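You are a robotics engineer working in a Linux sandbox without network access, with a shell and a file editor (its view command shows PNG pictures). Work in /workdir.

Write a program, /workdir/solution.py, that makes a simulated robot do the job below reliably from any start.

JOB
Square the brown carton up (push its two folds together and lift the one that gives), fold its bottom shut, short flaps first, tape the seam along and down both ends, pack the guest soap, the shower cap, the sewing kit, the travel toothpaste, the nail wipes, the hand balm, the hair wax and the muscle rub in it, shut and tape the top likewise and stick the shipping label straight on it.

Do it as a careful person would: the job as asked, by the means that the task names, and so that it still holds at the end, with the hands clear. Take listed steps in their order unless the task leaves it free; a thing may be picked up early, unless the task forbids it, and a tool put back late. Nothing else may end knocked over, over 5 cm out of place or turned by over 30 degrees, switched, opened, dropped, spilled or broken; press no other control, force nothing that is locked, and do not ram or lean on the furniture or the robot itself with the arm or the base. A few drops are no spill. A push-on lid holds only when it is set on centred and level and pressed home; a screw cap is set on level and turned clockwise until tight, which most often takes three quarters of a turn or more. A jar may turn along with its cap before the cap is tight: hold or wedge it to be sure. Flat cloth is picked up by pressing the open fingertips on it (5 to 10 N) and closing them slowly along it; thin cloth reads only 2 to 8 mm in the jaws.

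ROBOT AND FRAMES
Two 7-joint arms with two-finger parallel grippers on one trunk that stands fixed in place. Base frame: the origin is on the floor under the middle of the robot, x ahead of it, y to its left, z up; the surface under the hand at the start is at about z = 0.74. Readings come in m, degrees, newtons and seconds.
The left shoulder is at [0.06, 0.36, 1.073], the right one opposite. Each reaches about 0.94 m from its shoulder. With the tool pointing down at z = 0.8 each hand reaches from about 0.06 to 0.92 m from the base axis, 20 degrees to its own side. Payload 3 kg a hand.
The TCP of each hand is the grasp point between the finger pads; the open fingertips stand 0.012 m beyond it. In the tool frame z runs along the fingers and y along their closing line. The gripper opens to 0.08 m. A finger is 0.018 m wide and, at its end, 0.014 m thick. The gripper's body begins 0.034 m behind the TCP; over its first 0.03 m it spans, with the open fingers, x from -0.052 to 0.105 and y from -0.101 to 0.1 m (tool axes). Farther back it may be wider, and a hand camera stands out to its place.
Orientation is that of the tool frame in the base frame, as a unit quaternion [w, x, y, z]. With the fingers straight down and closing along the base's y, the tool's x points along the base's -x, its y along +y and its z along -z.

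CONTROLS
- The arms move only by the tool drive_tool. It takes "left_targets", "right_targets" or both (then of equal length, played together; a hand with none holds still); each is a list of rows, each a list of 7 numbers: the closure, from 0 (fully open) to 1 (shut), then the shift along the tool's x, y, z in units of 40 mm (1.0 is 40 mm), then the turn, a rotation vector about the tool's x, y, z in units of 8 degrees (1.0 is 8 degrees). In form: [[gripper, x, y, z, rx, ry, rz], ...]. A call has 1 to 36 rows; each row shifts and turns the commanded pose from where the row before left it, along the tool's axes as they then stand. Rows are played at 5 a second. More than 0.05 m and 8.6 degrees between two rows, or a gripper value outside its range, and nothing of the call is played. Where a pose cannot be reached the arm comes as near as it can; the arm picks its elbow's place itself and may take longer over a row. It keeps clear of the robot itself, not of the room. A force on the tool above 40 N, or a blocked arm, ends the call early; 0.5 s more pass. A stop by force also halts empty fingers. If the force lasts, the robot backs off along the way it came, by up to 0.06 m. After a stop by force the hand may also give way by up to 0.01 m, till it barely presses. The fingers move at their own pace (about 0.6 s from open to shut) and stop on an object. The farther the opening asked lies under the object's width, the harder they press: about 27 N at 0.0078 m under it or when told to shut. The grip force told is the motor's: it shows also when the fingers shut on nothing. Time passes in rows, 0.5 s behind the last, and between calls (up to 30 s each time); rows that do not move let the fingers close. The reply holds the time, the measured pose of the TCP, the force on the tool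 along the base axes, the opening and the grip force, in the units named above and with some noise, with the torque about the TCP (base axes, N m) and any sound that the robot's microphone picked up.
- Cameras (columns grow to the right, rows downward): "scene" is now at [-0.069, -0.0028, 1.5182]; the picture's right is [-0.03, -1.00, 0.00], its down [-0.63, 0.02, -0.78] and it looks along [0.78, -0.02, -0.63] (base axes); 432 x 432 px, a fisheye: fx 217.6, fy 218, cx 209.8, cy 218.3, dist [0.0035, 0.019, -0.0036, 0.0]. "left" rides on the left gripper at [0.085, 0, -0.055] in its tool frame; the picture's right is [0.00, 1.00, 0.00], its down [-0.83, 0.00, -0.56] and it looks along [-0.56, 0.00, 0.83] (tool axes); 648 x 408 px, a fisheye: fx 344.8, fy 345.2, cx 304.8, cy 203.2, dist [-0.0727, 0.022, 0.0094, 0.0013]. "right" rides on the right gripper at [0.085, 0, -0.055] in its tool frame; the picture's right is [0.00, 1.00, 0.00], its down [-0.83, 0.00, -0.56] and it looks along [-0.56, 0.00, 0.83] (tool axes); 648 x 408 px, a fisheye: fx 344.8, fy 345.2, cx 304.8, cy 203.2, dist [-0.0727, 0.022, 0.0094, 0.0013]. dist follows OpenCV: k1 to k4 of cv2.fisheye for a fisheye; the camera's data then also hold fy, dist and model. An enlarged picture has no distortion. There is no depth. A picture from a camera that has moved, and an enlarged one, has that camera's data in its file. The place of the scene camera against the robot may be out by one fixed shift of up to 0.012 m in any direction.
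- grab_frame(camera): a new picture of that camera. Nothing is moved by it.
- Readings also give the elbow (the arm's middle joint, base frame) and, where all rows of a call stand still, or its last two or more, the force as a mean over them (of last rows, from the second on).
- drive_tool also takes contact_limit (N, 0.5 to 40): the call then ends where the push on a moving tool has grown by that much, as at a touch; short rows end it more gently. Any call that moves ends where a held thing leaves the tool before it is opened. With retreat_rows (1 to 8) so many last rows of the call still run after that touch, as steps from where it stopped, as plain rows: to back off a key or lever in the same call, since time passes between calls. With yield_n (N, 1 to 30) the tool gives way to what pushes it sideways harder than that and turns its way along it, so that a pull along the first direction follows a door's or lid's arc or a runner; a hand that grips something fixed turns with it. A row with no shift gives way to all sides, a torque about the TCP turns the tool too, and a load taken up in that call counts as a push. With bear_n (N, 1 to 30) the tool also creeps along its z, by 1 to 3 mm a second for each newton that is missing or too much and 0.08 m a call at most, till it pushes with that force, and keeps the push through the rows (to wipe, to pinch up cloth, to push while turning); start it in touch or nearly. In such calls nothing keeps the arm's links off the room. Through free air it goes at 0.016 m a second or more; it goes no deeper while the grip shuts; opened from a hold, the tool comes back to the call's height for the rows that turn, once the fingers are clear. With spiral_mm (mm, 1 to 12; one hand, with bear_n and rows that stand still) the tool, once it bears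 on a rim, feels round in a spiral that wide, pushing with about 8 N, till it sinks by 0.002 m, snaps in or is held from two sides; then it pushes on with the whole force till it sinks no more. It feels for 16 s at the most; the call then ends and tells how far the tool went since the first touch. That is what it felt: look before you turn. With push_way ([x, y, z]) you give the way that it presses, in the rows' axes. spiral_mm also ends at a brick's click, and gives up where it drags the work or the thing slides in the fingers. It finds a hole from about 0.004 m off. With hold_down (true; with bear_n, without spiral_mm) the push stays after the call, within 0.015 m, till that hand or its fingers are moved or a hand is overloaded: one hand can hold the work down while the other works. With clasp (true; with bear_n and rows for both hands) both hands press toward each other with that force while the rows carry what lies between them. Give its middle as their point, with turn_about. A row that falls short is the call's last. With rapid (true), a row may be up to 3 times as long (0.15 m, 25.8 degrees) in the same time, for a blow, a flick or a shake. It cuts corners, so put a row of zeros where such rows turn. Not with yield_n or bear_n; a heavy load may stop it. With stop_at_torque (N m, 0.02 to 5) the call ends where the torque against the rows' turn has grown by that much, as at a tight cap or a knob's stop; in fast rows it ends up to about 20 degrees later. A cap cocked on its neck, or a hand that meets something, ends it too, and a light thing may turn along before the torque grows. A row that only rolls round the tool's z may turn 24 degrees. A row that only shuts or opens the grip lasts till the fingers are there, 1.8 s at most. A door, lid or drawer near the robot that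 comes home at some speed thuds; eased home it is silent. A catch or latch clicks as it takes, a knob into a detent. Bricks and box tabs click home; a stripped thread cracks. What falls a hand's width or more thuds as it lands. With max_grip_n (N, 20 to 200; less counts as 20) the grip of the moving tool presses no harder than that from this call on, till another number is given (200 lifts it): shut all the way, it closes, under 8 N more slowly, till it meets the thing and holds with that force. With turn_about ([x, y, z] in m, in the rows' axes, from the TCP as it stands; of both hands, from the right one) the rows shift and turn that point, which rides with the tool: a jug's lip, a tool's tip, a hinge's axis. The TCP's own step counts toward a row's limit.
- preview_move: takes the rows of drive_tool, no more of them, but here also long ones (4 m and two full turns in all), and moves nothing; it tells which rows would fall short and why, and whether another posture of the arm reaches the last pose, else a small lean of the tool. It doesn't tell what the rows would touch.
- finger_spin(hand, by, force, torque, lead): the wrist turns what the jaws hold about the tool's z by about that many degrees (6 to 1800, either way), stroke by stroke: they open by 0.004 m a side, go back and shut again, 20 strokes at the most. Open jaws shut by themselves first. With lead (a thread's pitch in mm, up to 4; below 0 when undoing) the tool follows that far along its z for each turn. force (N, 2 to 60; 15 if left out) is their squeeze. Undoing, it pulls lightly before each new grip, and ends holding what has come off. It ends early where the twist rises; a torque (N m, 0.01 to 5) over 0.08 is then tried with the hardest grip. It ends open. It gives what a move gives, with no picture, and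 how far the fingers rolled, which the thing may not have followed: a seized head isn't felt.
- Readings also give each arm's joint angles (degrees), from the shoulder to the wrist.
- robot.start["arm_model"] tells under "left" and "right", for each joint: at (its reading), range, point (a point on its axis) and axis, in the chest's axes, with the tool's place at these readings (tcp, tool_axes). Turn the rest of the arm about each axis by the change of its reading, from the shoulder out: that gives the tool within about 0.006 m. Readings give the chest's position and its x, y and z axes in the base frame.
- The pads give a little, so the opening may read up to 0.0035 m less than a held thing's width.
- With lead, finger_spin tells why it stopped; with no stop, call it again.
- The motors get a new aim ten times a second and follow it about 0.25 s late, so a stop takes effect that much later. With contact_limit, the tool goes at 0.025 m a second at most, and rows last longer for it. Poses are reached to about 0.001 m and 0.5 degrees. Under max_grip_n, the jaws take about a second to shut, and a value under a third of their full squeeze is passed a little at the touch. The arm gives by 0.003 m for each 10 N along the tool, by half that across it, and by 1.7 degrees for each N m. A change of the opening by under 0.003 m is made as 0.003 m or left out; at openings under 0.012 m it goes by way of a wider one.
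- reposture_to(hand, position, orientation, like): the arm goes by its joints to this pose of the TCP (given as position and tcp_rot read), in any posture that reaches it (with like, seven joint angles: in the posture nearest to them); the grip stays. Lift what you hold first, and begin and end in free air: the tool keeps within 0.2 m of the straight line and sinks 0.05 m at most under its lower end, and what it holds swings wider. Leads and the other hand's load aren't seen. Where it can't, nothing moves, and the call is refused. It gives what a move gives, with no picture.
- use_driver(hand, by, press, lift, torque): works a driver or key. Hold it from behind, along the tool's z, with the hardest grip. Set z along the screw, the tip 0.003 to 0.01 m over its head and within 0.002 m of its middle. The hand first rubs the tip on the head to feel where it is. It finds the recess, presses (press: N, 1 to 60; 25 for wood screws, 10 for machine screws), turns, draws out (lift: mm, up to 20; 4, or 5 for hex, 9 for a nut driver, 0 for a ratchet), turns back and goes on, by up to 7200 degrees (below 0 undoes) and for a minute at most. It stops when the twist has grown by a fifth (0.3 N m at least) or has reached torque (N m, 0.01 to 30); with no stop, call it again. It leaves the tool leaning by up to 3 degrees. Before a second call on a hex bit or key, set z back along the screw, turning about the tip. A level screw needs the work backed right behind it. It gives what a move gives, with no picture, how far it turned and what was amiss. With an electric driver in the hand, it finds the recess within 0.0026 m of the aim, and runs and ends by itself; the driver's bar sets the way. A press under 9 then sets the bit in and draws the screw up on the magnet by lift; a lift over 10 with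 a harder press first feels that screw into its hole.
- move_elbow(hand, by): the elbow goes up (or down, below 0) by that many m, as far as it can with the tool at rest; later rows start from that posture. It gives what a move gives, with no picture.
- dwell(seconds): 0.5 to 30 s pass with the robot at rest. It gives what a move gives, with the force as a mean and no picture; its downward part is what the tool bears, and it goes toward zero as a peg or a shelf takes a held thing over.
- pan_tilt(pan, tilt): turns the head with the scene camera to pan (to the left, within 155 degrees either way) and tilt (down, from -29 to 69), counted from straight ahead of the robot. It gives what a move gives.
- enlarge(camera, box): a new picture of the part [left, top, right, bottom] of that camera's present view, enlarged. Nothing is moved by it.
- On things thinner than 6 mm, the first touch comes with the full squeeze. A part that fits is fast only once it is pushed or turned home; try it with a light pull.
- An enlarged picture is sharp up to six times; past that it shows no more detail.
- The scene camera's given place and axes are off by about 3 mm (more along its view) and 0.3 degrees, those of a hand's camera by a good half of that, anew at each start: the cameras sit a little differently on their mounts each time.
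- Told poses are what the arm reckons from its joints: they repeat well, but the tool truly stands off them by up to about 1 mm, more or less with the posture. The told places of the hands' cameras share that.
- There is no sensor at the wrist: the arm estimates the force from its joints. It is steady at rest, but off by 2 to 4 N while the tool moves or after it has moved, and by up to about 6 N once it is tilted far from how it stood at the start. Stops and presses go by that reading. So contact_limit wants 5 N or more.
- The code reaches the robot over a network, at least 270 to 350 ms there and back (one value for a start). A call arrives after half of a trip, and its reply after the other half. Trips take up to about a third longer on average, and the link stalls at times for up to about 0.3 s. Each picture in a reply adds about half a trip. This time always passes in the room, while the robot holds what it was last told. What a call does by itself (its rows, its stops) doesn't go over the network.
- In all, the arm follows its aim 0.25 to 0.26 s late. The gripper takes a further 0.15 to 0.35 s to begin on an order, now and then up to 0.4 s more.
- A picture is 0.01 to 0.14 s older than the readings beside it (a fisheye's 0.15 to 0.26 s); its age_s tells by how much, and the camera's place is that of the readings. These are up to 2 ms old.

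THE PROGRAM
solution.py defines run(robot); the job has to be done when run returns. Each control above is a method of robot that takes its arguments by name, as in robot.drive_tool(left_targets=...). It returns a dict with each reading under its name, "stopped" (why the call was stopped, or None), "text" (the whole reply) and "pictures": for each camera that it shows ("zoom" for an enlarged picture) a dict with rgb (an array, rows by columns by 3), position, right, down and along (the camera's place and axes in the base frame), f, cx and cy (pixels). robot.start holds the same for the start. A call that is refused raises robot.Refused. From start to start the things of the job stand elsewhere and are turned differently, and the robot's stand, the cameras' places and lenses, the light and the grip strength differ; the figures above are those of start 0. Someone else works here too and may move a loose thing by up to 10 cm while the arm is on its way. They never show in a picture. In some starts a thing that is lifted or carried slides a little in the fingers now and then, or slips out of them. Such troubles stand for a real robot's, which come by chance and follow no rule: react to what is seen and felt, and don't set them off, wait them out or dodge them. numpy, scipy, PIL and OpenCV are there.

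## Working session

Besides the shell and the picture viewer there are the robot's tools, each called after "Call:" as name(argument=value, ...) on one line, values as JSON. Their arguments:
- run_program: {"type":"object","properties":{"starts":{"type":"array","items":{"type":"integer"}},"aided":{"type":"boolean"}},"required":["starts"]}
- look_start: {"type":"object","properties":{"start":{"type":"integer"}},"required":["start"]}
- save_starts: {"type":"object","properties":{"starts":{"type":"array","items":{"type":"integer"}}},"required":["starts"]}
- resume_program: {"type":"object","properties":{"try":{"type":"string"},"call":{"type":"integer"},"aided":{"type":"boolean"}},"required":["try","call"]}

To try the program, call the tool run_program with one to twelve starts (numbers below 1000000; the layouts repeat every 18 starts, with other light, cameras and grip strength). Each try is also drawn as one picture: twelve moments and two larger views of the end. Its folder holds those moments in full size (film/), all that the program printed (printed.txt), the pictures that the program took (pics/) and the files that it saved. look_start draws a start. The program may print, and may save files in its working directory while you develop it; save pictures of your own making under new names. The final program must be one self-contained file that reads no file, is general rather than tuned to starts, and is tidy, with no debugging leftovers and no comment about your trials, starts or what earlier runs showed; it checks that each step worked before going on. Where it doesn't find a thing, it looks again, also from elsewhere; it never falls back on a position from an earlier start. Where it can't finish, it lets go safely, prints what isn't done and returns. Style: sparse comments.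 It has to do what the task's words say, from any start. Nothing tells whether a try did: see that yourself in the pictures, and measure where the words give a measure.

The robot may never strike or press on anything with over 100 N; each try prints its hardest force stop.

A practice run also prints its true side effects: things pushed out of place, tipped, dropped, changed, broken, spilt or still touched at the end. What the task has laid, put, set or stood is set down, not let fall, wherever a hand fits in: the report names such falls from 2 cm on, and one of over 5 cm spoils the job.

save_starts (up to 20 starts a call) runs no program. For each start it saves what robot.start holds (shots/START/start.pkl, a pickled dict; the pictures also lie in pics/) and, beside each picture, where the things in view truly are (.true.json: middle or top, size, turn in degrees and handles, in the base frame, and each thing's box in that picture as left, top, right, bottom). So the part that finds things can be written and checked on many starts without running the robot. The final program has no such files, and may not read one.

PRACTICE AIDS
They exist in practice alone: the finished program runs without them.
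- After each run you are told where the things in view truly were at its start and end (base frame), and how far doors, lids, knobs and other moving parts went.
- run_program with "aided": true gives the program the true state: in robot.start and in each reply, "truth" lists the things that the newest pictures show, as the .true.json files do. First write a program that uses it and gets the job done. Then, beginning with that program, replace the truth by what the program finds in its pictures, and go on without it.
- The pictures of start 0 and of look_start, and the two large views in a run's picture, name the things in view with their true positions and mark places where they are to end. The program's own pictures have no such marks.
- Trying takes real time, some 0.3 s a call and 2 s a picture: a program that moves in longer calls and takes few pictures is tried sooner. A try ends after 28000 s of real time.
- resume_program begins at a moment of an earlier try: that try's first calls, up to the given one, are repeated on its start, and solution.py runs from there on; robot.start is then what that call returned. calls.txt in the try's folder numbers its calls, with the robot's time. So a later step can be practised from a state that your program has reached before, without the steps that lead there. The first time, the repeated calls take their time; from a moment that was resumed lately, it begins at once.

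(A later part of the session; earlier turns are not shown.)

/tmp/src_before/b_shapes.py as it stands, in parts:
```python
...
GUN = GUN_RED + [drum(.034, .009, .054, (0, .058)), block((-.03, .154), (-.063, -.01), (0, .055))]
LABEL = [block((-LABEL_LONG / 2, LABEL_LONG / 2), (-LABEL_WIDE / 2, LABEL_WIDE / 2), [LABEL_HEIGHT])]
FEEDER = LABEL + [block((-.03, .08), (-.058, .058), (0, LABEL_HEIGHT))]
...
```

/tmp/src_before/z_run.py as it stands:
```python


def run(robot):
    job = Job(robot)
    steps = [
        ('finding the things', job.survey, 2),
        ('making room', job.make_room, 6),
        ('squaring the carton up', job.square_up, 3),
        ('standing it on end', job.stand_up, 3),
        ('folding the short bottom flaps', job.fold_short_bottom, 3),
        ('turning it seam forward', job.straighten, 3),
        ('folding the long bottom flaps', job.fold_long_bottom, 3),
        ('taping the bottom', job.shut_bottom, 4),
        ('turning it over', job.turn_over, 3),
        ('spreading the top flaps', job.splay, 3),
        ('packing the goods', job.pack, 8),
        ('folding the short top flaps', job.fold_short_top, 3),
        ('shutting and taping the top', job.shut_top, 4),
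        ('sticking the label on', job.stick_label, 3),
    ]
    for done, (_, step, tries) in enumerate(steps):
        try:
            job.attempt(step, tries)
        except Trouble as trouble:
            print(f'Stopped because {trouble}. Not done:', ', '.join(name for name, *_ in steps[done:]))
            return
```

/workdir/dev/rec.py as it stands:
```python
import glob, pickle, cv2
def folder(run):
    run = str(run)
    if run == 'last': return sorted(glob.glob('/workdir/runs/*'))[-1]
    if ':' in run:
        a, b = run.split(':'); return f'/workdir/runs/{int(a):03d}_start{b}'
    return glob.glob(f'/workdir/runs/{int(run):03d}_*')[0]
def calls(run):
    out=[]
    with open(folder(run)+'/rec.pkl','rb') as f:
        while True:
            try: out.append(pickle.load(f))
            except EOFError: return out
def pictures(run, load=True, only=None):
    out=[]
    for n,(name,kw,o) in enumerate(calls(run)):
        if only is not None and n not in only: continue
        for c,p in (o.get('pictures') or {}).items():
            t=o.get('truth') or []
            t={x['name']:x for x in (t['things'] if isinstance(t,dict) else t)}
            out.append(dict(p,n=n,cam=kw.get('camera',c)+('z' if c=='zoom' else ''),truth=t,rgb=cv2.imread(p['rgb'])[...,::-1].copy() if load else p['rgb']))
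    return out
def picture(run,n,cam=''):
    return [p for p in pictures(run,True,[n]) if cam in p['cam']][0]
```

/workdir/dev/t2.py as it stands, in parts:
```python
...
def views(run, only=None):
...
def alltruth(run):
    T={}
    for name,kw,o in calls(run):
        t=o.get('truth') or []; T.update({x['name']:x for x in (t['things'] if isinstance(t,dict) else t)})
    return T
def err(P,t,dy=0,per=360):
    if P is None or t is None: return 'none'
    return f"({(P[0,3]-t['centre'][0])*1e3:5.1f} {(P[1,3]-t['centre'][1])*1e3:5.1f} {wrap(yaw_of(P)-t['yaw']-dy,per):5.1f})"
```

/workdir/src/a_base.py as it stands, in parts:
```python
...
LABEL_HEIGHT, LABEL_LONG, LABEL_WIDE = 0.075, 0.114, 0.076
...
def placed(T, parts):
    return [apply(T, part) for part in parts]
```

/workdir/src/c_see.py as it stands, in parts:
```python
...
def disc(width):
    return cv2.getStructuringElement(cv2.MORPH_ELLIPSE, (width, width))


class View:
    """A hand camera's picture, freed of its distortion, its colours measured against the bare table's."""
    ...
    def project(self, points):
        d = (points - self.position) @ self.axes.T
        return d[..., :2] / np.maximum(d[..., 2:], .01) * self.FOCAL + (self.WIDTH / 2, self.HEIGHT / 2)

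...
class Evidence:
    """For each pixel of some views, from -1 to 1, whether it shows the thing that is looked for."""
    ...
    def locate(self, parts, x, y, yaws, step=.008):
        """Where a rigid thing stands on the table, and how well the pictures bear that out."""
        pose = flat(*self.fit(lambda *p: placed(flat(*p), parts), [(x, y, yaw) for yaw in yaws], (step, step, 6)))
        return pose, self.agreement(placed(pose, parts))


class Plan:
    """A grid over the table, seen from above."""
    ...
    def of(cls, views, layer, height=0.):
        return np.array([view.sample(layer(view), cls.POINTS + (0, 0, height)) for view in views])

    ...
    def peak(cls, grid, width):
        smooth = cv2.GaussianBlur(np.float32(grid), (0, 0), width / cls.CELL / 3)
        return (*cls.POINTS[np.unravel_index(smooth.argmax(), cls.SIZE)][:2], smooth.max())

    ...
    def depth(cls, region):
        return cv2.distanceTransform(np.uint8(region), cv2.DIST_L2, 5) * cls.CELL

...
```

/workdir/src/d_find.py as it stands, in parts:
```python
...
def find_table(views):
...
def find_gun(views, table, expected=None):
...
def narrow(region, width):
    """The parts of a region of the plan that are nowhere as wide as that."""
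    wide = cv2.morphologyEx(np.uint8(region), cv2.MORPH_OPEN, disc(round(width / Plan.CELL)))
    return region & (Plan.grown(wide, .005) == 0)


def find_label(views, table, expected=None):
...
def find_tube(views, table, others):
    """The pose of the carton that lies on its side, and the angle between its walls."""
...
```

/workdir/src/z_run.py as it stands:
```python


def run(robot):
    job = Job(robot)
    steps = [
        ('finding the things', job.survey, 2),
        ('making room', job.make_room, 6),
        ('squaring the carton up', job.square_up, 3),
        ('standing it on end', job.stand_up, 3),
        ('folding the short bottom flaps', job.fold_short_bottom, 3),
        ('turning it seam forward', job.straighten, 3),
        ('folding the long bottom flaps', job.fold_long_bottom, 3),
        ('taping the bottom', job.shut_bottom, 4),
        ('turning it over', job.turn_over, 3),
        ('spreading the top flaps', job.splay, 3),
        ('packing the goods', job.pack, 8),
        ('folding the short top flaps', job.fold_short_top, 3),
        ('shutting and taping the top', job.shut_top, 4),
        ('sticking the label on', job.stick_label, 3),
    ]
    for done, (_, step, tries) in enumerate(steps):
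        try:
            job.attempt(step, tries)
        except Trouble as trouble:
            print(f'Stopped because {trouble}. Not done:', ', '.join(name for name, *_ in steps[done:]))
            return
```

```bash
cd /workdir; cat src/h_job.py src/z_run.py | head -c 29000
```

```text
# ---------------------------------------------------------------- the job

def within(frame, poses):
    return {hand: frame @ np.array(path) for hand, path in poses.items()}


def through(poses):
    return {hand: [pair[hand] for pair in poses] for hand in SIDE}


def require(condition, trouble):
    if not condition:
        raise Trouble(trouble)


class Job:
    def __init__(self, robot):
        self.arms = Arms(robot)
        self.table = self.clutter = self.spot = self.gun = self.gun_home = self.label = None
        self.tube, self.angle = None, 0
        self.carton, self.height, self.flaps = None, TALL, np.zeros(4)
        self.goods, self.unpacked = [], list(GOODS)
        self.held = self.last = None

    def let_go(self):
        """Sets down what a hand still holds, where it came from, and lifts both hands clear."""
        arms = self.arms
        arms.sync(*SIDE)
        if self.held:
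            (hand, home), self.held = self.held, None
            if arms.width(hand) > .015:
                with suppress(Trouble):
                    arms.travel(self.carry_height(), **{hand: raised(home, .02)})
                    arms.go(**{hand: raised(home, .001)}, speed=.03)
        for hand in SIDE:
            if arms.opening[hand] < arms.width(hand) - .002:
                with suppress(Trouble):
                    arms.jaws(hand, min(arms.width(hand) + .015, .08))
        for step in (lambda T, side: (0, .03 * side * (T[2, 2] > -.5), .01),
                     lambda T, side: (0, 0, max(0, 1.02 - T[2, 3])),
                     lambda T, side: (-.06 * (T[0, 3] > .64), .04 * side, .01)):
            with suppress(Trouble):
                arms.move_by(**{hand: step(arms.aim[hand], side) for hand, side in SIDE.items()})

    def look_again(self):
        if self.spot is None:
            return
        self.look_around()
        if self.carton is None:
            self.look_at_tube()
        else:
            self.look_at_carton(self.carton, self.flaps, (0, 0, 0, 0), (60, 60, -75, -75), (88, 88, 40, 40))

    def attempt(self, step, tries):
        for done in range(tries):
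            try:
                if done:
                    self.look_again()
                return step()
            except Trouble:
                self.let_go()
                if done + 1 == tries:
                    raise

    # ------------------------------------------------------------ looking

    def fixtures(self):
        return [part for pose, shape in ((self.gun, GUN), (self.label, FEEDER)) if pose is not None for part in placed(pose, shape)]

    def loose(self, but=None):
        return [part for good in self.goods if good is not but for part in good.shape()]

    def card(self):
        if self.carton is None:
            return placed(self.tube, tube_shape(self.angle if self.angle > 6 else 0))
        return placed(self.carton, carton_shape(self.height, self.flaps))

    def overviews(self):
        """Pictures of the whole table, each time from elsewhere."""
        for x, aside in ((.66, 0), (.6, -.08), (.64, .07)):
            views = []
            self.arms.opening.update(left=.08, right=.08)
            for y in ((.33, -.18), (.08, -.48)):
                self.arms.travel(1.05, **{hand: tool((x, y[i] + aside, 1.11), 0, -12) for i, hand in enumerate(SIDE)})
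                views += [self.arms.view(hand) for hand in SIDE]
            yield views

    def survey(self):
        for views in self.overviews():
            self.table = find_table(views)
            self.gun, self.label = find_gun(views, self.table), find_label(views, self.table)
            tube = find_tube(views, self.table, self.fixtures())
            if tube and self.gun is not None and self.label is not None:
                self.tube, self.angle = tube
                if self.see_goods(views):
                    break
        else:
            raise Trouble('not all things of the job were found')
        self.clutter = find_clutter(views, self.table, self.fixtures() + self.card() + self.loose())
        x = max(.645, Plan.POINTS[self.table][:, 0].min() + .1)
        self.spot = flat(x, max(0, self.gun[1, 3] + .34), -280 * (x - .645))

    def see_goods(self, views):
        handle = apply(self.gun, block((-.17, 0), (-.045, .01), (0, .055)))
        unmarked = {self.last.name: Plan.grown(self.clutter, .015) == 0} if self.last else None
        self.goods = find_goods(views, self.table, self.fixtures() + self.card() + [handle], self.unpacked, unmarked)
        return len(self.goods) == len(self.unpacked)

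    def look_around(self):
        """Finds the gun and the goods anew. The good last handled may be hidden by the open carton."""
        for views in self.overviews():
            gun = find_gun(views, self.table, self.gun)
            self.gun = self.gun if gun is None else gun
            if self.see_goods(views):
                return
        missing = set(self.unpacked) - {good.name for good in self.goods}
        require(self.height == TOP and self.last and missing == {self.last.name}, 'one of the goods is lost')

    def close_views(self):
        """Pictures of the carton's place from the front corners, each time from elsewhere."""
        x, y = self.spot[:2, 3]
        height = 1.12 if self.height > TOP else 1.05
        for back, aside in ((.13, .22), (.17, .16), (.08, .27)):
            self.arms.opening.update(left=0, right=0)
            self.arms.travel(height - .06, **both(lambda side: tool((x - back, y + side * aside, height))))
            for hand in SIDE:
                if self.arms.wound(hand) > 15:
                    self.arms.unwind(hand)
            yield [self.arms.view(hand) for hand in SIDE]

    def look_at_tube(self):
        for views in self.close_views():
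            if found := find_tube(views, self.table, self.fixtures() + self.loose()):
                self.tube, self.angle = found
                return
        raise Trouble('the carton does not lie where it should')

    def look_at_carton(self, expected, *flaps):
        for views in self.close_views():
            if found := find_carton(views, self.table, self.fixtures() + self.loose(), self.height, expected, flaps):
                self.carton, self.flaps = found
                return views
        raise Trouble('the carton does not stand as it should')

    # ------------------------------------------------------------ goods

    def obstacles(self, parts):
        return Obstacles(np.maximum(Plan.heights(self.fixtures() + parts), self.clutter))

    def carry_height(self):
        return .88 if self.carton is None else .96

    def flat_spot(self):
        return flat(self.spot[0, 3], self.spot[1, 3] + .036, 0)

    def lane(self):
        """The part of the table that the carton, the hands and the gun need."""
        room = [block((-.3, x), (-.3, y), [1]) for x, y in ((.105, .245), (.135, .155), (.275, .05))]
        parts = placed(flat(*self.spot[:2, 3], 0), room) + [apply(self.gun, block((-.2, .05), (-.14, .11), [1]))]
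        if self.carton is None:
            parts += [np.vstack(placed(self.tube, tube_shape(0)) + placed(self.flat_spot(), tube_shape(0)))]
        return Plan.grown(Plan.heights(parts), .008) > 0

    def open_carton(self):
        return placed(raised(self.spot, TOP), carton_shape(TOP, (0, 0, -78, -78)))

    def get_ready(self, hand):
        """Parks the other hand, and unwinds this one's arm if need be."""
        arms = self.arms
        other, = set(SIDE) - {hand}
        parked = tool((.5, .45 * SIDE[other], 1.05))
        if apart(arms.aim[other], parked)[0] > .02:
            arms.travel(self.carry_height(), **{other: parked})
        if arms.wound(hand) > 45:
            arms.travel(self.carry_height(), **{hand: tool((.5, .25 * SIDE[hand], 1.08))})
            arms.unwind(hand)

    def approach(self, good, hand, pose, opening):
        """Brings the hand over the good, has a close look, and goes down to `pose` in the good's frame."""
        arms = self.arms
        self.get_ready(hand)
        arms.opening[hand] = max(opening, .04)
        arms.travel(self.carry_height(), **{hand: raised(good.pose @ pose, .06)})
        evidence = good_evidence([arms.view(hand)], self.table, self.fixtures() + self.card() + self.loose(good))
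        seen, fit = evidence.locate(good.shape(np.eye(4)), *good.pose[:2, 3], [yaw_of(good.pose)], .004)
        if good.round:
            seen[:3, :3] = good.pose[:3, :3]
        distance, angle = apart(seen, good.pose)
        require(fit > .2 and distance < .012 and angle < 15, f'the {good.name} is not where it was')
        good.pose, arms.opening[hand] = seen, opening
        arms.go(**{hand: [raised(seen @ pose, z) for z in (.06, .03)]}, speed=.06)
        arms.go(**{hand: seen @ pose}, contact_limit=12)

    def take(self, good, grip):
        self.last = good
        self.approach(good, grip.hand, grip.pose, grip.opening)
        width = self.arms.jaws(grip.hand, 0)
        require(min(good.size) - .005 < width < grip.opening - .003, f'the {good.name} is not well gripped')
        self.held = grip.hand, good.pose @ grip.pose

    def draw_near(self, candidates):
        for good in candidates:
            if plan := pull(good, self.obstacles(self.card() + self.loose(good))):
                hand, press, path = plan
                move = inverse(good.pose) @ path
                self.approach(good, hand, raised(press, .004), 0)
                self.arms.go(**{hand: good.pose @ raised(press, -.003)}, speed=.02)
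                self.arms.go(**{hand: good.pose @ move @ raised(press, -.003)}, speed=.04, spin=15)
                self.arms.move_by(**{hand: (0, 0, .06)})
                good.pose = good.pose @ move[-1]
                return True

    def carry(self, good, grip, goal):
        """Brings the held good over the goal, no higher than it takes to clear what stands on the way."""
        arms, hand = self.arms, grip.hand
        ground = TABLE + np.maximum(Plan.grown(self.obstacles(self.card() + self.loose(good)).heights, .03), .03)
        body = np.vstack([hand_points(grip.width), *good.shape(inverse(grip.pose))])
        path = np.array(sweep(hand, arms.aim[hand], goal, 17))
        levels = [T[2, 3] + (Plan.at(ground, apply(T, body)) - apply(T, body)[:, 2]).max() + .02 for T in path]
        path[:, 2, 3] = np.minimum(maximum_filter1d(levels, 3), self.carry_height())
        arms.go(**{hand: path[0]})
        arms.go(**{hand: path[1:]}, rest=1)
        arms.sync(hand, share=.3)

    def release(self, good, grip, slack):
        width = self.arms.width(grip.hand)
        require(width > .015, f'the {good.name} slipped out')
        self.arms.jaws(grip.hand, min(width + slack, .08))
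        self.held = self.last = None
        self.arms.move_by(**{grip.hand: (0, 0, self.carry_height() - self.arms.aim[grip.hand][2, 3])})

    def set_aside(self, candidates):
        """Moves one of these goods to a free place."""
        later = self.obstacles(self.open_carton())
        allowed = (Plan.depth(self.table) > .025) & ~self.lane()
        for good in candidates:
            now = self.obstacles(self.card() + self.loose(good))
            plans = [(*free_place(good, grip, now, later, allowed), grip) for grip in grips(good, now, False)[:4]]
            cost, place, grip = min(plans, key=lambda plan: plan[0] + plan[2].cost, default=(np.inf, None, None))
            if cost < np.inf:
                self.take(good, grip)
                self.carry(good, grip, place @ grip.pose)
                self.arms.go(**{grip.hand: raised(place @ grip.pose, .02)}, speed=.12)
                self.arms.go(**{grip.hand: raised(place @ grip.pose, .001)}, speed=.03)
                self.release(good, grip, grip.opening - grip.width)
                good.pose = place
                return True

    def make_room(self):
        """Clears the carton's lane of goods, and slides the flat carton to its spot."""
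        later = self.obstacles(self.open_carton())
        for _ in range(3 * len(GOODS)):
            lane = self.lane()
            awkward = [good for good in self.goods if Plan.at(lane, good.shape()[0]).any() or not grips(good, later, True)]
            awkward.sort(key=lambda good: good.pose[0, 3])
            if self.set_aside(awkward):
                continue
            distance, angle = apart(self.tube, self.flat_spot())
            if self.angle < 12 and (distance > .012 or angle > 4):
                self.slide_flat()
            elif not self.draw_near(awkward):
                require(not any(Plan.at(lane, good.shape()[0]).any() for good in self.goods), 'goods stay in the way')
                return
        raise Trouble('the goods stay in the way')

    def put_in(self, good, grip):
        x, y, behind = BERTHS[good.name]
        heading = 180 if x < 0 else 0
        berth = self.carton @ shift(x, y, LONG_CREASE + CARD - .034) @ turn('z', heading) @ tool((-behind, 0, 0))
        self.take(good, grip)
        self.carry(good, grip, berth)
        self.arms.go(**{grip.hand: raised(berth, .075)}, speed=.12)
        try:
            self.arms.go(**{grip.hand: berth}, contact_limit=12)
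        except Trouble:
            require(self.arms.pose(grip.hand)[2, 3] < berth[2, 3] + .024, f'the {good.name} does not go in')
        self.release(good, grip, .012)
        self.goods.remove(good)
        self.unpacked.remove(good.name)

    def put_next_in(self):
        for good in self.goods:
            if ways := grips(good, self.obstacles(self.card() + self.loose(good)), True):
                self.put_in(good, ways[0])
                return True

    def push_carton(self, y):
        """Pushes the open carton sideways, with two fingers against the inside of a long wall."""
        hand = 'left' if y > self.carton[1, 3] else 'right'
        side, goal = SIDE[hand], flat(self.spot[0, 3], y, yaw_of(self.spot), self.carton[2, 3])
        inside, against = (tool((0, side * (WIDE / 2 - HALF_FINGER - gap), LONG_CREASE - .008), -90 * side) for gap in (.015, 0))
        self.get_ready(hand)
        self.arms.opening[hand] = .08
        self.arms.travel(self.carry_height(), **{hand: raised(self.carton @ inside, .055)})
        self.arms.go(**{hand: self.carton @ inside}, contact_limit=10)
        self.arms.go(**{hand: [self.carton @ against, goal @ against, goal @ inside]}, speed=.06)
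        self.arms.move_by(**{hand: (0, 0, .12)})
        self.look_at_carton(goal, self.flaps)
        self.look_around()

    def pack(self):
        """A good that the carton hides or hems in is fetched while the carton is pushed out of the way."""
        later, middle = self.obstacles(self.open_carton()), self.spot[1, 3]
        for _ in range(len(GOODS) + 6):
            lost = len(self.goods) < len(self.unpacked)
            if abs(self.carton[1, 3] - middle) > .05:
                if lost:
                    print(f'The {self.last.name} is not on the table; it may have fallen into the carton.')
                    self.unpacked, self.last = [good.name for good in self.goods], None
                hemmed = [good for good in self.goods if not grips(good, later, True)]
                if not (self.set_aside(hemmed) or self.draw_near(hemmed)):
                    self.push_carton(middle)
            elif not self.unpacked:
                return self.look_at_carton(self.carton, self.flaps)
            elif lost or not (self.put_next_in() or self.set_aside(self.goods) or self.draw_near(self.goods)):
                stray = self.last if lost else self.goods[0]
                self.push_carton(middle + (.14 if stray.pose[1, 3] < middle else -.14))
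        raise Trouble('the goods cannot be taken')

    # ------------------------------------------------------------ the carton

    def slide_flat(self):
        def pressing(pose, z):
            return within(pose, {'left': fingertip((-.02, .05, z), 0, 15, 1), 'right': fingertip((0, -.2, z), -90)})
        goal = self.flat_spot()
        self.arms.opening.update(left=.04, right=.04)
        self.arms.travel(.9, **pressing(self.tube, .025))
        self.arms.go(**pressing(self.tube, .0055), speed=.03, rest=1)
        self.arms.go(**through([pressing(blend(self.tube, goal, share), .0055) for share in (.5, 1)]), speed=.08, spin=15, rest=1)
        self.arms.go(**pressing(goal, .03))
        self.look_at_tube()

    def pop_open(self):
        """Pushes the folds together and lifts the right one; lays the carton down again if it stays flat."""
        def squeeze(*steps):
            arms.go(**within(self.tube, through([squeezing(*step) for step in steps])), speed=.03, rest=1)
            return arms.squeeze()
        arms = self.arms
        arms.travel(.9, **within(raised(self.tube, .025), squeezing(2.3, -.006)))
        squeeze((2.3, -.006))
        more = np.clip((34 - squeeze((2.3, .016))) / 2000, 0, .006)
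        if squeeze((2.3, .016 + more), (6, .015 + more), (10, .013 + more), (15, .01), (20, .007), (30, .004), (35, .003)) < 11:
            return True
        squeeze((20, .004), (4, .006))

    def bend_open(self):
        arms, tube, start = self.arms, self.tube, self.angle
        arms.opening.update(left=.06, right=.06)
        try:
            if start < 12:
                if not self.pop_open():
                    return
                start = 35
            else:
                arms.travel(1, **within(raised(tube, .03), bending(start, start, .015)))
                arms.go(**within(tube, through([bending(start, start, .015), bending(start, start)])), speed=.05)
            arms.go(**within(tube, through([bending(angle) for angle in np.linspace(start, 137, 21)])), speed=.06, rest=2)
            back = [bending(130), bending(120), bending(110, 90), bending(100, 90), bending(90, 82)]
            arms.go(**within(tube, through(back)), speed=.06)
        finally:
            arms.move_by(left=(0, .03, .015), right=(0, -.03, .015))

    def square_up(self):
        for _ in range(6):
            distance, angle = apart(self.tube, self.flat_spot())
            if self.angle > 72:
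                return
            if self.angle < 12 and (distance > .012 or angle > 4):
                self.slide_flat()
            else:
                self.bend_open()
                self.look_at_tube()
        raise Trouble('the carton does not open')

    def clasp(self, path, hold, half):
        """Takes the carton between both hands at `hold`, and carries its middle along the path."""
        def at(middle, squeeze=.007):
            return clasping(middle @ hold, half - squeeze)
        arms, (start, *between, end) = self.arms, path
        arms.opening.update(left=.04, right=.04)
        arms.go(**at(raised(start, .05), -.045))
        arms.go(**at(start, -.012), speed=.1)
        arms.go(**at(start), speed=.03, rest=2)
        require(arms.squeeze() > 5, 'the carton is not between the hands')
        arms.go(**through([at(middle) for middle in between]), speed=.08, spin=22, rest=1)
        arms.go(**at(raised(end, .001)), speed=.02, rest=2)
        arms.go(**at(raised(end, .001), -.02), speed=.08)

    def tip_over(self, start, hold, half, end, lift):
        """Tips the carton, whose middle is at `start`, forward by a quarter turn to stand at `end`."""
        def at(share, z):
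            middle = blend(start, end, share)
            return raised(middle, z - middle[2, 3]) @ turn('y', 90 * share)
        first, last = start[2, 3], end[2, 3]
        steps = (0, first), (0, first + .03), (.17, lift), (.5, lift + .005), (.8, lift), (1, last + .015), (1, last)
        self.clasp([at(*step) for step in steps], hold, half)

    def recentre(self):
        """Brings the carton back to its spot if it was pushed off it, unless spread flaps cover its sides."""
        goal = raised(self.spot, self.height)
        distance, angle = apart(self.carton, goal)
        if (distance > .015 or angle > 7) and min(self.flaps) > -10:
            self.clasp([self.carton, raised(self.carton, .006), raised(goal, .006), goal], shift(0, 0, .03), FLANK)
            self.arms.move_by(left=(0, .04, .1), right=(0, -.04, .1))
            self.look_at_carton(goal, self.flaps)

    def stand_up(self):
        middle = self.tube @ shift(0, -(WIDE / 2 + .028) * cos(self.angle), FLANK)
        end = flat(self.spot[0, 3] + .02, self.spot[1, 3], 0, TABLE + TALL)
        self.tip_over(middle, shift(0, 0, .028) @ turn('y', -30), END, end, .9)
        self.arms.move_by(left=(0, .02, .1), right=(0, -.02, .1))
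        self.look_at_carton(end @ turn('z', 90), np.zeros(4))

    def straighten(self):
        """Turns and shifts the carton to its spot by a pinch on a long flap."""
        goal = raised(self.spot, self.height)
        pinch = tool((0, FLANK - CARD / 2, TALL - .015), 180)
        for _ in range(4):
            distance, angle = apart(self.carton, goal)
            if distance < .012 and angle < 3:
                return
            self.arms.opening['left'] = .04
            self.arms.travel(goal[2, 3] + .17, left=raised(self.carton @ pinch, .04))
            self.arms.go(left=self.carton @ pinch, speed=.08)
            self.arms.jaws('left', 0)
            self.arms.go(left=[raised(blend(self.carton, goal, share), .002) @ pinch for share in np.linspace(0, 1, 7)], speed=.1, spin=30)
            self.arms.go(left=goal @ pinch, speed=.02)
            self.arms.jaws('left', .04)
            self.arms.move_by(left=(0, 0, .05))
            self.look_at_carton(goal, self.flaps)
        raise Trouble('the carton cannot be turned')

    def fold_short_bottom(self):
        def tuck(angles, gap=0.):
            return within(self.carton, both(lambda side: [tucking_across(side, angle, gap) for angle in angles]))
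        self.arms.opening.update(left=.08, right=.08)
        self.arms.travel(1.05, **within(raised(self.carton, .04), both(lambda side: tucking_across(side, 0, .025))))
        self.arms.go(**tuck([0], .015))
        self.arms.go(**tuck(np.linspace(0, 150, 13)), speed=.05, rest=2)
        self.arms.go(**tuck(np.linspace(150, 60, 7)), speed=.08)
        self.arms.move_by(left=(0, .03, .09), right=(0, -.03, .09))
        self.look_at_carton(self.carton, (85, 85, 0, 0))
        require(min(self.flaps[:2]) > 45, 'the short bottom flaps are not folded')

    def fold_long_bottom(self):
        def fold(angles, gap=0.):
            return within(self.carton, both(lambda side: [folding(side, angle, gap) for angle in angles]))
        arms = self.arms
        arms.opening.update(left=.06, right=.06)
        arms.travel(1.05, **within(raised(self.carton, .04), both(lambda side: folding(side, 0, .035))))
        arms.go(**fold([0], .012))
        arms.go(**fold(np.linspace(0, 90, 10)), speed=.05, rest=1)
        arms.go(**fold(np.linspace(80, 30, 5)), speed=.08)
        arms.move_by(left=(0, .03, .05), right=(0, -.03, .05))
        self.look_at_carton(self.carton, (90, 90, 45, 45))
        require(min(self.flaps[2:]) > 25, 'the long bottom flaps are not folded')

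    def shut_bottom(self):
        arms = self.arms
        self.recentre()
        arms.opening['left'] = .07
        arms.travel(1.02, left=self.carton @ straddling(.08))
        arms.go(left=self.carton @ straddling(.029), speed=.08, rest=1)
        for gap, opening, speed in ((.009, .058, .05), (-.009, .05, .03)):
            arms.opening['left'] = opening
            arms.go(left=self.carton @ straddling(gap), speed=speed)
        self.tape(BOTTOM_TAIL)

    def turn_over(self):
        middle = self.carton
        on_end, upright = (flat(*self.spot[:2, 3], 0, TABLE + z) for z in (END, TOP))
        self.tip_over(middle, shift(0, 0, .015) @ turn('y', -55), FLANK, on_end, .92)
        self.tip_over(on_end, shift(-.04, 0, 0) @ turn('y', -90), FLANK, upright, .92)
        self.arms.move_by(left=(0, .04, .1), right=(0, -.04, .1))
        self.height = TOP
        self.look_at_carton(upright, np.zeros(4))
        self.straighten()

    def splay(self):
        def push(angles, gap=0.):
            return within(self.carton, both(lambda side: [splaying(side, angle, gap) for angle in angles]))
        arms = self.arms
        arms.opening.update(left=.06, right=.06)
        arms.travel(.98, **within(raised(self.carton, .06), both(lambda side: splaying(side, 0, .016))))
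        arms.go(**push([0], .016), speed=.1)
        arms.go(**push(np.linspace(0, -145, 13)), speed=.06, rest=2)
        arms.go(**push(np.linspace(-145, -30, 7)), speed=.1)
        arms.move_by(left=(0, 0, .08), right=(0, 0, .08))
        self.look_at_carton(self.carton, (0, 0, -78, -78))
        require(max(self.flaps[2:]) < -60, 'the long top flaps are not spread')

    def fold_short_top(self):
        def tuck(angles, gap=0.):
            return within(self.carton, both(lambda side: [tucking(side, angle, gap) for angle in angles]))
        arms = self.arms
        arms.opening.update(left=.08, right=0)
        arms.travel(.98, **both(lambda side: shift(0, .05 * side, .07) @ self.carton @ tucking(side, 0, .012)))
        arms.go(**within(raised(self.carton, .06), both(lambda side: tucking(side, 0, .012))))
        arms.go(**tuck([0], .012), speed=.1)
        arms.go(**tuck(np.linspace(0, 112, 9)), speed=.06, rest=2)
        arms.go(**tuck(np.linspace(112, 40, 7)), speed=.1)
        arms.move_by(left=(0, 0, .07), right=(0, 0, .07))
        arms.move_by(left=(0, .12, 0), right=(0, -.12, 0))
        self.look_at_carton(self.carton, (55, 55, *self.flaps[2:]))
        require(min(self.flaps[:2]) > 35, 'the short top flaps are not folded')

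    def shut_top(self):
        def shove(side, angles, gap=0.):
            return [carton @ shoving(side, angle, gap, .06 if side < 0 else 0) for angle in angles]
        self.recentre()
        arms, carton = self.arms, self.carton
        left, right = np.where(self.flaps[2:] < -10, -78, 0)
        arms.opening.update(left=0, right=.05)
        arms.travel(.98, left=carton @ palming(.14), right=shift(0, -.03, .08) @ shove(-1, [right], .02)[0])
        arms.go(right=shove(-1, [right], .02), speed=.1)
        if right < 0:
            arms.go([carton @ palming(gap) for gap in (.05, .01, -.005)], speed=.05, rest=1)
        arms.go(right=shove(-1, np.linspace(right, 62, 13)), speed=.08, rest=1)
        arms.go(carton @ palming(.1 if right < 0 else .14), speed=.08)
        arms.opening['left'] = .05
        arms.go(shift(0, .03, .1) @ shove(1, [left], .02)[0], shove(-1, (70, 80, 88)), speed=.1)
        arms.go(shove(1, [left], .02), shove(-1, [90], -.002), speed=.1, rest=1)
        arms.go(shove(1, np.linspace(left, 80, 14)), speed=.08, rest=2)
        arms.go(shove(1, np.linspace(70, -20, 6)) + [shift(0, .02, .05) @ shove(1, [-20])[0]], speed=.1)
        arms.opening['left'] = .058
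        arms.travel(0, left=raised(carton @ straddling(.012, 0), .05))
        arms.go(carton @ straddling(.012, 0), speed=.1)
        arms.go([carton @ straddling(0, angle) for angle in np.linspace(0, 80, 7)], speed=.06)
        arms.go(carton @ straddling(-.009), speed=.03, rest=1)
        arms.move_by(right=(0, -.08, .08))
        self.tape(TOP_TAIL)

    # ------------------------------------------------------------ tape

    def gun_grip(self):
        """The grip on the gun's handle, tilted no more than it takes to keep the hand off the label's feeder."""
        feeder = Obstacles(Plan.heights(placed(self.label, FEEDER)))
        handle = shift(0, -.0175, .03)
        for tilt in range(0, 13, 2):
            grip = raised(self.gun, .0003 * tilt) @ handle @ turn('x', -tilt) @ inverse(handle) @ GUN_GRIP
            if feeder.cost('right', np.array([grip, grip @ turn('z', -8)]), .055).max() < np.inf:
                break
        return grip, tilt

    def take_gun(self):
        arms = self.arms
        for _ in range(4):
            arms.opening['right'] = .055
            arms.travel(.93, right=self.gun @ shift(-.04, 0, .16) @ GUN_GRIP)
            found = find_gun([arms.view('right')], self.table, self.gun)
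            require(found is not None, 'the tape gun is not where it was')
            moved, self.gun = apart(found, self.gun)[0] > .015, found
            if moved:
                continue
            grip, _ = self.gun_grip()
            arms.travel(0, right=raised(grip @ turn('z', -8), .05))
            try:
                arms.go(right=grip @ turn('z', -8), contact_limit=12)
                arms.go(right=grip, rest=1)
                require(.018 < arms.jaws('right', 0) < .034, 'the tape gun is not well gripped')
                self.gun_home = found if self.gun_home is None else self.gun_home
                arms.go(right=[raised(grip, .1), self.over_gun()], speed=.15)
                self.held = 'right', grip
                return
            except Trouble:
                arms.jaws('right', .055)
        raise Trouble('the tape gun cannot be taken')

    def over_gun(self):
        return shift(.7, self.gun[1, 3], max(.94, self.carton[2, 3] + .12)) @ GUN_GRIP

    def put_gun_b
```

```bash
cd /workdir; cat src/h_job.py src/z_run.py | tail -c +29001
```

```text
ack(self):
        arms = self.arms
        if not self.held:
            self.take_gun()
        require(arms.width('right') > .015, 'the tape gun slipped out')
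        self.gun = self.gun_home
        grip, tilt = self.gun_grip()
        home = raised(grip, .002 + .06 * sin(tilt))
        x, y, z = (inverse(self.carton) @ arms.aim['right'] @ ROLLER)[:3, 3]
        if abs(y) < .15:
            x, tilt = (x + .015, 0) if x > 0 else (x - .03, 40)
            off, up = (self.carton @ shift(0, y, 0) @ rolling(x, height, tilt) @ inverse(ROLLER) for height in (z + .005, TOP + .04))
            arms.go(right=off, speed=.15, spin=20)
            arms.go(right=[up, shift(0, -.14, 0) @ up, self.over_gun()])
        arms.travel(.88, right=raised(home, .03))
        arms.go(right=home, speed=.03, rest=1)
        arms.jaws('right', .055)
        self.held = self.gun_home = None
        arms.go(right=[home @ turn('z', -8), raised(home, .15) @ turn('z', -8)], speed=.15, spin=20)

    def tape(self, tail):
        """The left hand already holds both long flaps down; a stop of the right one eases that push."""
        arms = self.arms
        push = arms.now['left_force'][2]
        self.take_gun()
        if (lost := push - arms.now['left_force'][2]) > 5:
            arms.move_by(speed=.02, left=(0, 0, -lost * GIVE))
        try:
            self.roll_tape(tail)
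        finally:
            self.attempt(self.put_gun_back, 4)
        arms.move_by(left=(0, .02, .06))
        self.look_at_carton(self.carton, np.full(4, 90))
        require(min(self.flaps) > 70, 'the tape does not hold the flaps')

    def roll_tape(self, tail):
        """Up the far end, along the seam and down the near end, where the blade cuts it."""
        arms, roller = self.arms, ROLLER.copy()
        far, near, top, low = END + ROLLER_RADIUS, -END - ROLLER_RADIUS, TOP + ROLLER_RADIUS, TOP - tail

        def holding(x, z, tilt):
            return self.carton @ rolling(x, z, tilt) @ inverse(roller)

        def roll(*points, speed=.03, **options):
            """Tells whether tape was heard coming off the roll."""
            before = arms.sounds.count('rip')
            arms.go(right=[holding(*point) for point in points], speed=speed, **options)
            return arms.sounds.count('rip') > before

        def lag(normal):
            return self.carton[:3, :3] @ normal @ ((arms.pose('right') - arms.aim['right']) @ roller)[:3, 3]

        def correct(direction, by):
            roller[:3, 3] += self.carton[:3, :3] @ direction @ arms.aim['right'][:3, :3] * by

        def bear(point, normal, preload):
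            """From free air on, corrects the roller's place in the hand until the carton holds it back by the preload."""
            idle = lag(normal)
            for _ in range(6):
                roll(point, speed=.02, rest=1)
                missing = preload - lag(normal) + idle
                if abs(missing) < .0008:
                    return
                correct(normal, np.clip(1.2 * missing, -.006, .006))
            require(abs(missing) < .002, 'the tape gun does not meet the carton')

        def roll_on_end(clear, pressed, heights, tilt, preload):
            """If no tape runs on the last stretch, the gun has swung in the jaws, and the seam is sought to either side."""
            for failures, aside in enumerate(np.diff((0, .018, .009, 0, -.009, .027, 0))):
                roll((clear, heights[0], tilt), speed=.1, rest=1)
                bear((pressed, heights[0], tilt), (np.sign(clear), 0, 0), preload + .0003 * failures)
                if [roll((pressed, z, tilt), speed=.02, rest=1) for z in heights[1:]][-1]:
                    return
                roll((clear, heights[-1], tilt))
                correct((0, -1, 0), aside)
            raise Trouble('the tape does not stick to an end of the carton')

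        above = holding(far + .013, TOP + .028, 0)
        arms.go(right=[shift(0, -.15, 0) @ above, above], rest=1)
        arms.sync('right', share=.5)
        arms.sounds.clear()
        roll_on_end(far + .013, far - .015, (low, low + .018), 0, .01)
        whole = roll((far - .015, TOP - .006, 0), (far - .012, top, 0), (END - .006, top + .004, 0), (END - .014, top + .004, 0), speed=.02, rest=1)
        bear((END - .014, top - .005, 0), (0, 0, 1), .0042)
        roll((END - .04, top - .005, 0))
        arms.go([self.carton @ straddling(.014), self.carton @ steadying(.012)], rest=2)
        arms.sync('left')
        arms.go(self.carton @ steadying(-.0065), speed=.03)
        whole &= roll((0, top - .005, 5), (.005 - END, top - .005, 10), speed=.04)
        roll((-.006 - END, top + .002, 30), (near - .004, TOP + .004, 55), spin=20, rest=2)
        tilt = np.clip(55 + WRIST_LIMIT - arms.joint('right', 5), 50, 70)
        roll((near - .005, TOP - .006, tilt), spin=20)
        roll_on_end(near - .005, near + .007, (TOP - .013, low + .022, low + .004), tilt, np.interp(tilt, (60, 70), (.004, .0035)))
        whole &= 'snap' not in arms.sounds
        roll((near - .008, low + .004, tilt), (near - .008, low + .008, 40), spin=18)
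        for deeper in np.arange(0, .015, .002):
            roll((near + deeper, low + .008, 40), rest=2)
            if 'snap' in arms.sounds:
                break
        require(whole, 'the tape does not lie in one piece')

    # ------------------------------------------------------------ the label

    def take_label(self):
        """The hand tilts and rolls by way of poses that keep the wrist within its range."""
        arms = self.arms
        arms.opening['right'] = .06
        arms.travel(.98, left=tool((.55, .35, 1)), right=self.label @ tool((-.05, 0, LABEL_HEIGHT + .14), 0, 14))
        found = find_label([arms.view('right')], self.table, self.label)
        require(found is not None, 'the label is not where it was')
        self.label = found
        lifted = found @ shift(-.03, 0, .12) @ pinching(0)
        point, heading = lifted[:3, 3], yaw_of(found) + 25
        tilting = [tool((.6, -.4, 1.02), -70), tool((.65, point[1], 1), heading, 30, 90), tool(point, heading, 56, 90), lifted]
        arms.travel(0, right=tilting[0])
        arms.go(right=tilting[1:] + [raised(found @ pinching(.05), .07)])
        arms.go(right=found @ pinching(.04), speed=.1, rest=1)
        arms.go(right=found @ pinching(0), speed=.04)
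        with suppress(Trouble):
            arms.jaws('right', 0)
        arms.go(right=[found @ shift(-.01, 0, .02) @ pinching(0), lifted], speed=.05)
        arms.go(right=tilting[2::-1], speed=.15)

    def stick_label(self):
        def lay(*steps, **options):
            arms.go(right=[carton @ laying(*step) for step in steps], **options)

        arms, carton, upright = self.arms, self.carton, tool((.6, -.3, 1.02), 150)
        self.take_label()
        arms.travel(0, right=upright)
        lay((35, -.011, .14), rest=1)
        arms.opening['left'] = .052
        arms.travel(0, left=shift(0, .1, 0) @ carton @ pinning(.0725, .025, .05))
        lay((35, -.011, .085), (35, -.014, .072), (42, -.026, .056), (50, -.035, .038), (58, -.038, .022), speed=.04, spin=15)
        arms.go(carton @ pinning(.0725, .025, .012), speed=.1)
        arms.go(carton @ pinning(.0725, .025, -.005), speed=.03, rest=1)
        arms.jaws('right', .012)
        lay((58, -.044, .021), (58, -.056, .021), (58, -.064, .022), (58, -.08, .025), speed=.02)
        arms.go(right=[carton @ laying(58, -.1, .08), shift(0, -.2, .06) @ carton @ laying(58, -.1, .08), upright])
        arms.move_by(left=(0, 0, .015))
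        arms.opening['left'] = .042
        for x in (.021, .007, -.007, -.021):
            arms.go(carton @ pinning(x, .005, .008), speed=.05, rest=1)
            arms.go(carton @ pinning(x, .005, -.0045), speed=.03, rest=1)
            arms.go(carton @ pinning(x, .005, .008), speed=.05)
        arms.move_by(left=(0, .1, .1))
        views = self.look_at_carton(carton, self.flaps)
        askew = find_stuck_label(views, self.carton @ LABEL_PLACE)
        require(askew is not None, 'the label is not on the carton')
        if abs(askew) > 10:
            print(f'The label sticks {abs(askew):.0f} degrees askew.')


def run(robot):
    job = Job(robot)
    steps = [
        ('finding the things', job.survey, 2),
        ('making room', job.make_room, 6),
        ('squaring the carton up', job.square_up, 3),
        ('standing it on end', job.stand_up, 3),
        ('folding the short bottom flaps', job.fold_short_bottom, 3),
        ('turning it seam forward', job.straighten, 3),
        ('folding the long bottom flaps', job.fold_long_bottom, 3),
        ('taping the bottom', job.shut_bottom, 4),
        ('turning it over', job.turn_over, 3),
        ('spreading the top flaps', job.splay, 3),
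        ('packing the goods', job.pack, 8),
        ('folding the short top flaps', job.fold_short_top, 3),
        ('shutting and taping the top', job.shut_top, 4),
        ('sticking the label on', job.stick_label, 3),
    ]
    for done, (_, step, tries) in enumerate(steps):
        try:
            job.attempt(step, tries)
        except Trouble as trouble:
            print(f'Stopped because {trouble}. Not done:', ', '.join(name for name, *_ in steps[done:]))
            return
```

```bash
cd /workdir/dev; cat > t13.py <<'EOF'
from t2 import *
run='077:48'
A=alltruth(run)
for k in ('red tape gun','shipping label','brown carton'): print(k, A[k])
for ns in ((2,3,5,6),(8,9,11,12),(14,15,17,18)):
    V=views(run,ns); table=find_table(V)
    gun,lab=find_gun(V,table),find_label(V,table)
    print(ns,err(gun,A['red tape gun']),err(lab,A['shipping label'],90,180))
    others=(placed(gun,GUN) if gun is not None else [])+(placed(lab,FEEDER) if lab is not None else [])
    print(find_tube(V,table,others))
EOF
python t13.py
```

```text
red tape gun {'name': 'red tape gun', 'centre': [0.698, -0.406, 0.769], 'size': [0.307, 0.125, 0.058], 'yaw': 5.0, 'tilt': 0, 'foot_top_z': [0.74, 0.798], 'handles': [[0.606, -0.431, 0.769]]}
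shipping label {'name': 'shipping label', 'centre': [0.904, -0.571, 0.815], 'size': [0.076, 0.114, 0.0], 'yaw': -95.0, 'tilt': 0, 'foot_top_z': [0.814, 0.816]}
brown carton {'name': 'brown carton', 'centre': [0.64, -0.073, 0.742], 'size': [0.22, 0.101, 0.004], 'yaw': -94.0, 'tilt': 0, 'foot_top_z': [0.74, 0.743]}
(2, 3, 5, 6) (  1.0  -0.6  -0.5) none
(array([[ 0.9981,  0.061 ,  0.    ,  0.6366],
       [-0.061 ,  0.9981,  0.    , -0.0769],
       [ 0.    ,  0.    ,  1.    ,  0.74  ],
       [ 0.    ,  0.    ,  0.    ,  1.    ]]), np.float64(3.375))
(8, 9, 11, 12) (  1.5  -1.9  -0.9) none
(array([[ 0.9983,  0.0578,  0.    ,  0.6359],
       [-0.0578,  0.9983,  0.    , -0.0769],
       [ 0.    ,  0.    ,  1.    ,  0.74  ],
       [ 0.    ,  0.    ,  0.    ,  1.    ]]), np.float64(2.25))
(14, 15, 17, 18) (  1.5  -1.0  -0.3) none
(array([[ 0.9981,  0.061 ,  0.    ,  0.6353],
       [-0.061 ,  0.9981,  0.    , -0.0763],
       [ 0.    ,  0.    ,  1.    ,  0.74  ],
       [ 0.    ,  0.    ,  0.    ,  1.    ]]), np.float64(3.875))
```

```bash
cd /workdir/dev; cat > t13.py <<'EOF'
from t2 import *
run='077:48'
A=alltruth(run)
V=views(run,(2,3,5,6)); table=find_table(V)
white = cv2.morphologyEx(Plan.of(V, View.white, LABEL_HEIGHT).max(0), cv2.MORPH_CLOSE, disc(9)) > .5
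dark = Plan.of(V, lambda v: (v.light < -.45) & (v.strength < .3), LABEL_HEIGHT).max(0)
inner = Plan.depth(narrow(white, .095) & table) > .025
print(Plan.peak(inner * cv2.GaussianBlur(dark, (0, 0), 15), .06))
print(Evidence(V, lambda v: 2. * v.white() - 1).locate(LABEL, .904,-.571, range(-75, 90, 15)))
rows=[]
for v in V:
    c=v.project(np.array([.904,-.571,.815])); print(v.n,c)
    x,y=np.int32(c)
    if 0<x<900 and 0<y<520:
        for dx,dy in ((0,0),(-8,0),(8,0),(0,-8),(0,8)):
            print('  ',v.seen[y+dy,x+dx],v.thing[y+dy,x+dx],v.strength[y+dy,x+dx],v.light[y+dy,x+dx],v.hue[y+dy,x+dx])
im=np.dstack([white*255,inner*255,table*100+dark*150]).astype(np.uint8)[::-1,::-1]
v=V[3]
w=np.uint8(np.dstack([v.white()*255,(v.thing>0)*255,(v.strength<.3)*255]))
pic=v.pic['rgb'][...,::-1]
out=np.zeros((320+520,900+648,3),np.uint8); out[:320,:640]=im; out[320:,:900]=w; out[320:320+408,900:]=pic
cv2.imwrite('/tmp/a.png',out)
EOF
python t13.py
```

```text
(np.float64(0.6399999999999999), np.float64(0.19000000000000006), np.float32(0.013817029))
(array([[ 0.9952,  0.098 ,  0.    ,  0.9015],
       [-0.098 ,  0.9952,  0.    , -0.572 ],
       [ 0.    ,  0.    ,  1.    ,  0.74  ],
       [ 0.    ,  0.    ,  0.    ,  1.    ]]), np.float32(0.97886413))
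2 [-177.6719  370.5415]
3 [178.7617 366.7829]
   True 1.0 0.04256423 0.6633234 175.26346
   True 1.0 0.03439715 0.67219305 154.54846
   True 1.0 0.05684709 0.65741634 -172.13582
   True 1.0 0.077634275 0.66705704 176.20505
   True 1.0 0.010779377 0.6147299 84.25208
5 [ -6.8218 368.6733]
6 [387.7404 367.5288]
   True 1.0 0.16625506 0.62929344 -168.84767
   True 1.0 0.15088388 0.57379293 -164.80927
   True 1.0 0.15933369 0.6463394 -162.753
   True 1.0 0.20399374 0.67075634 -171.75827
   True 1.0 0.13100271 0.55008554 -162.04208
```

View /tmp/a.png

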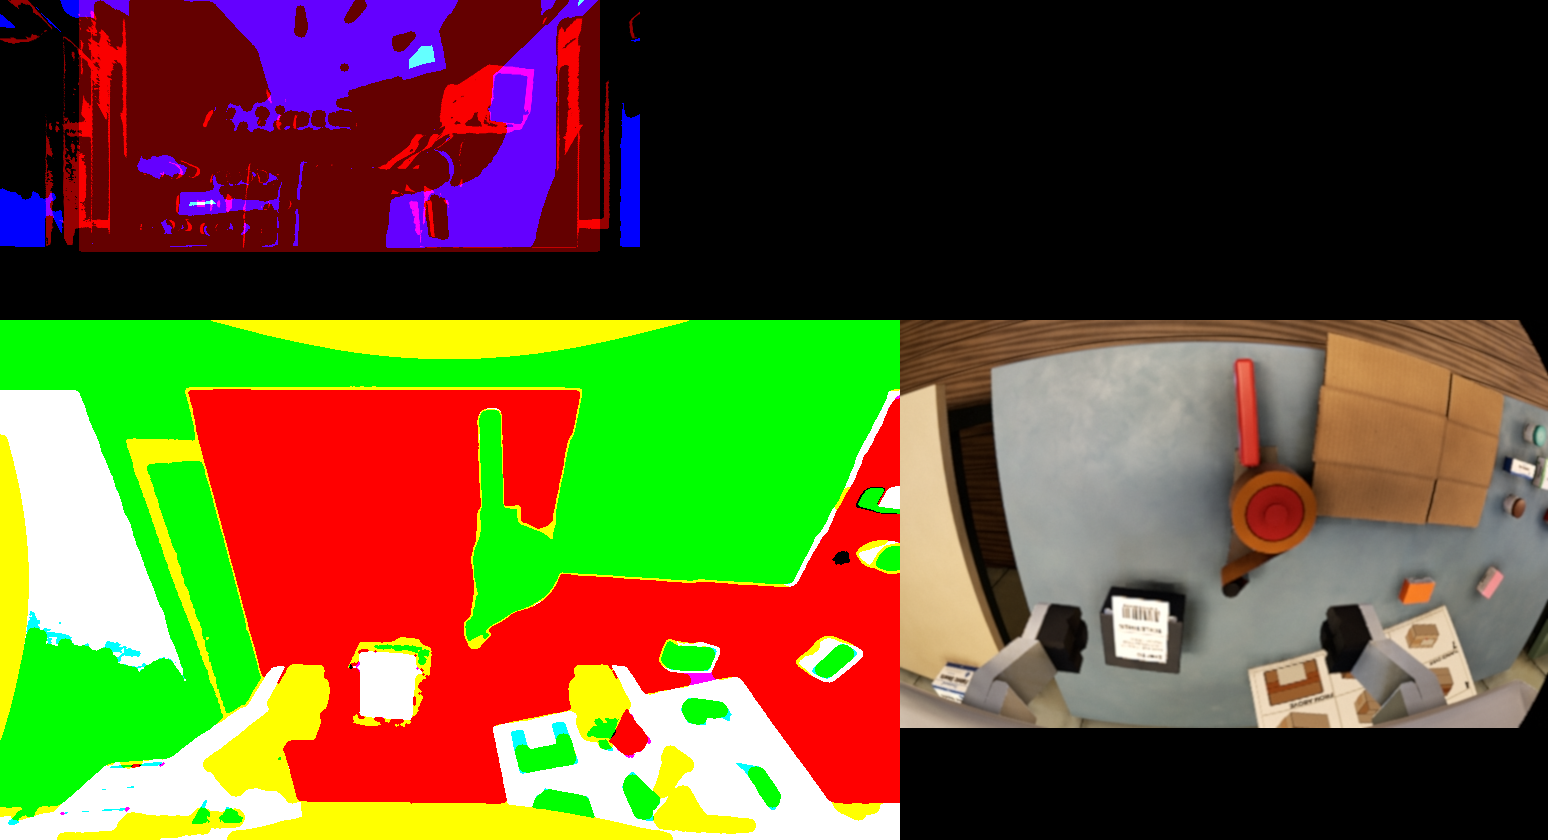

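```bash
cd /workdir/dev; cat > t13.py <<'EOF'
from t2 import *
run='077:48'
V=views(run,(2,3,5,6,9,15))
rows=[]
for v in V:
    w=np.uint8(np.dstack([v.white()*255,(v.thing>0)*255,(v.strength<.3)*255]))*v.seen[...,None]
    pic=v.pic['rgb'][...,::-1]
    rows.append(np.hstack([cv2.resize(w,(450,260)),cv2.resize(pic,(413,260))]))
cv2.imwrite('/tmp/a.png',np.hstack([np.vstack(rows[:3]),np.vstack(rows[3:])]))
EOF
python t13.py
```

```text
(no output)
```

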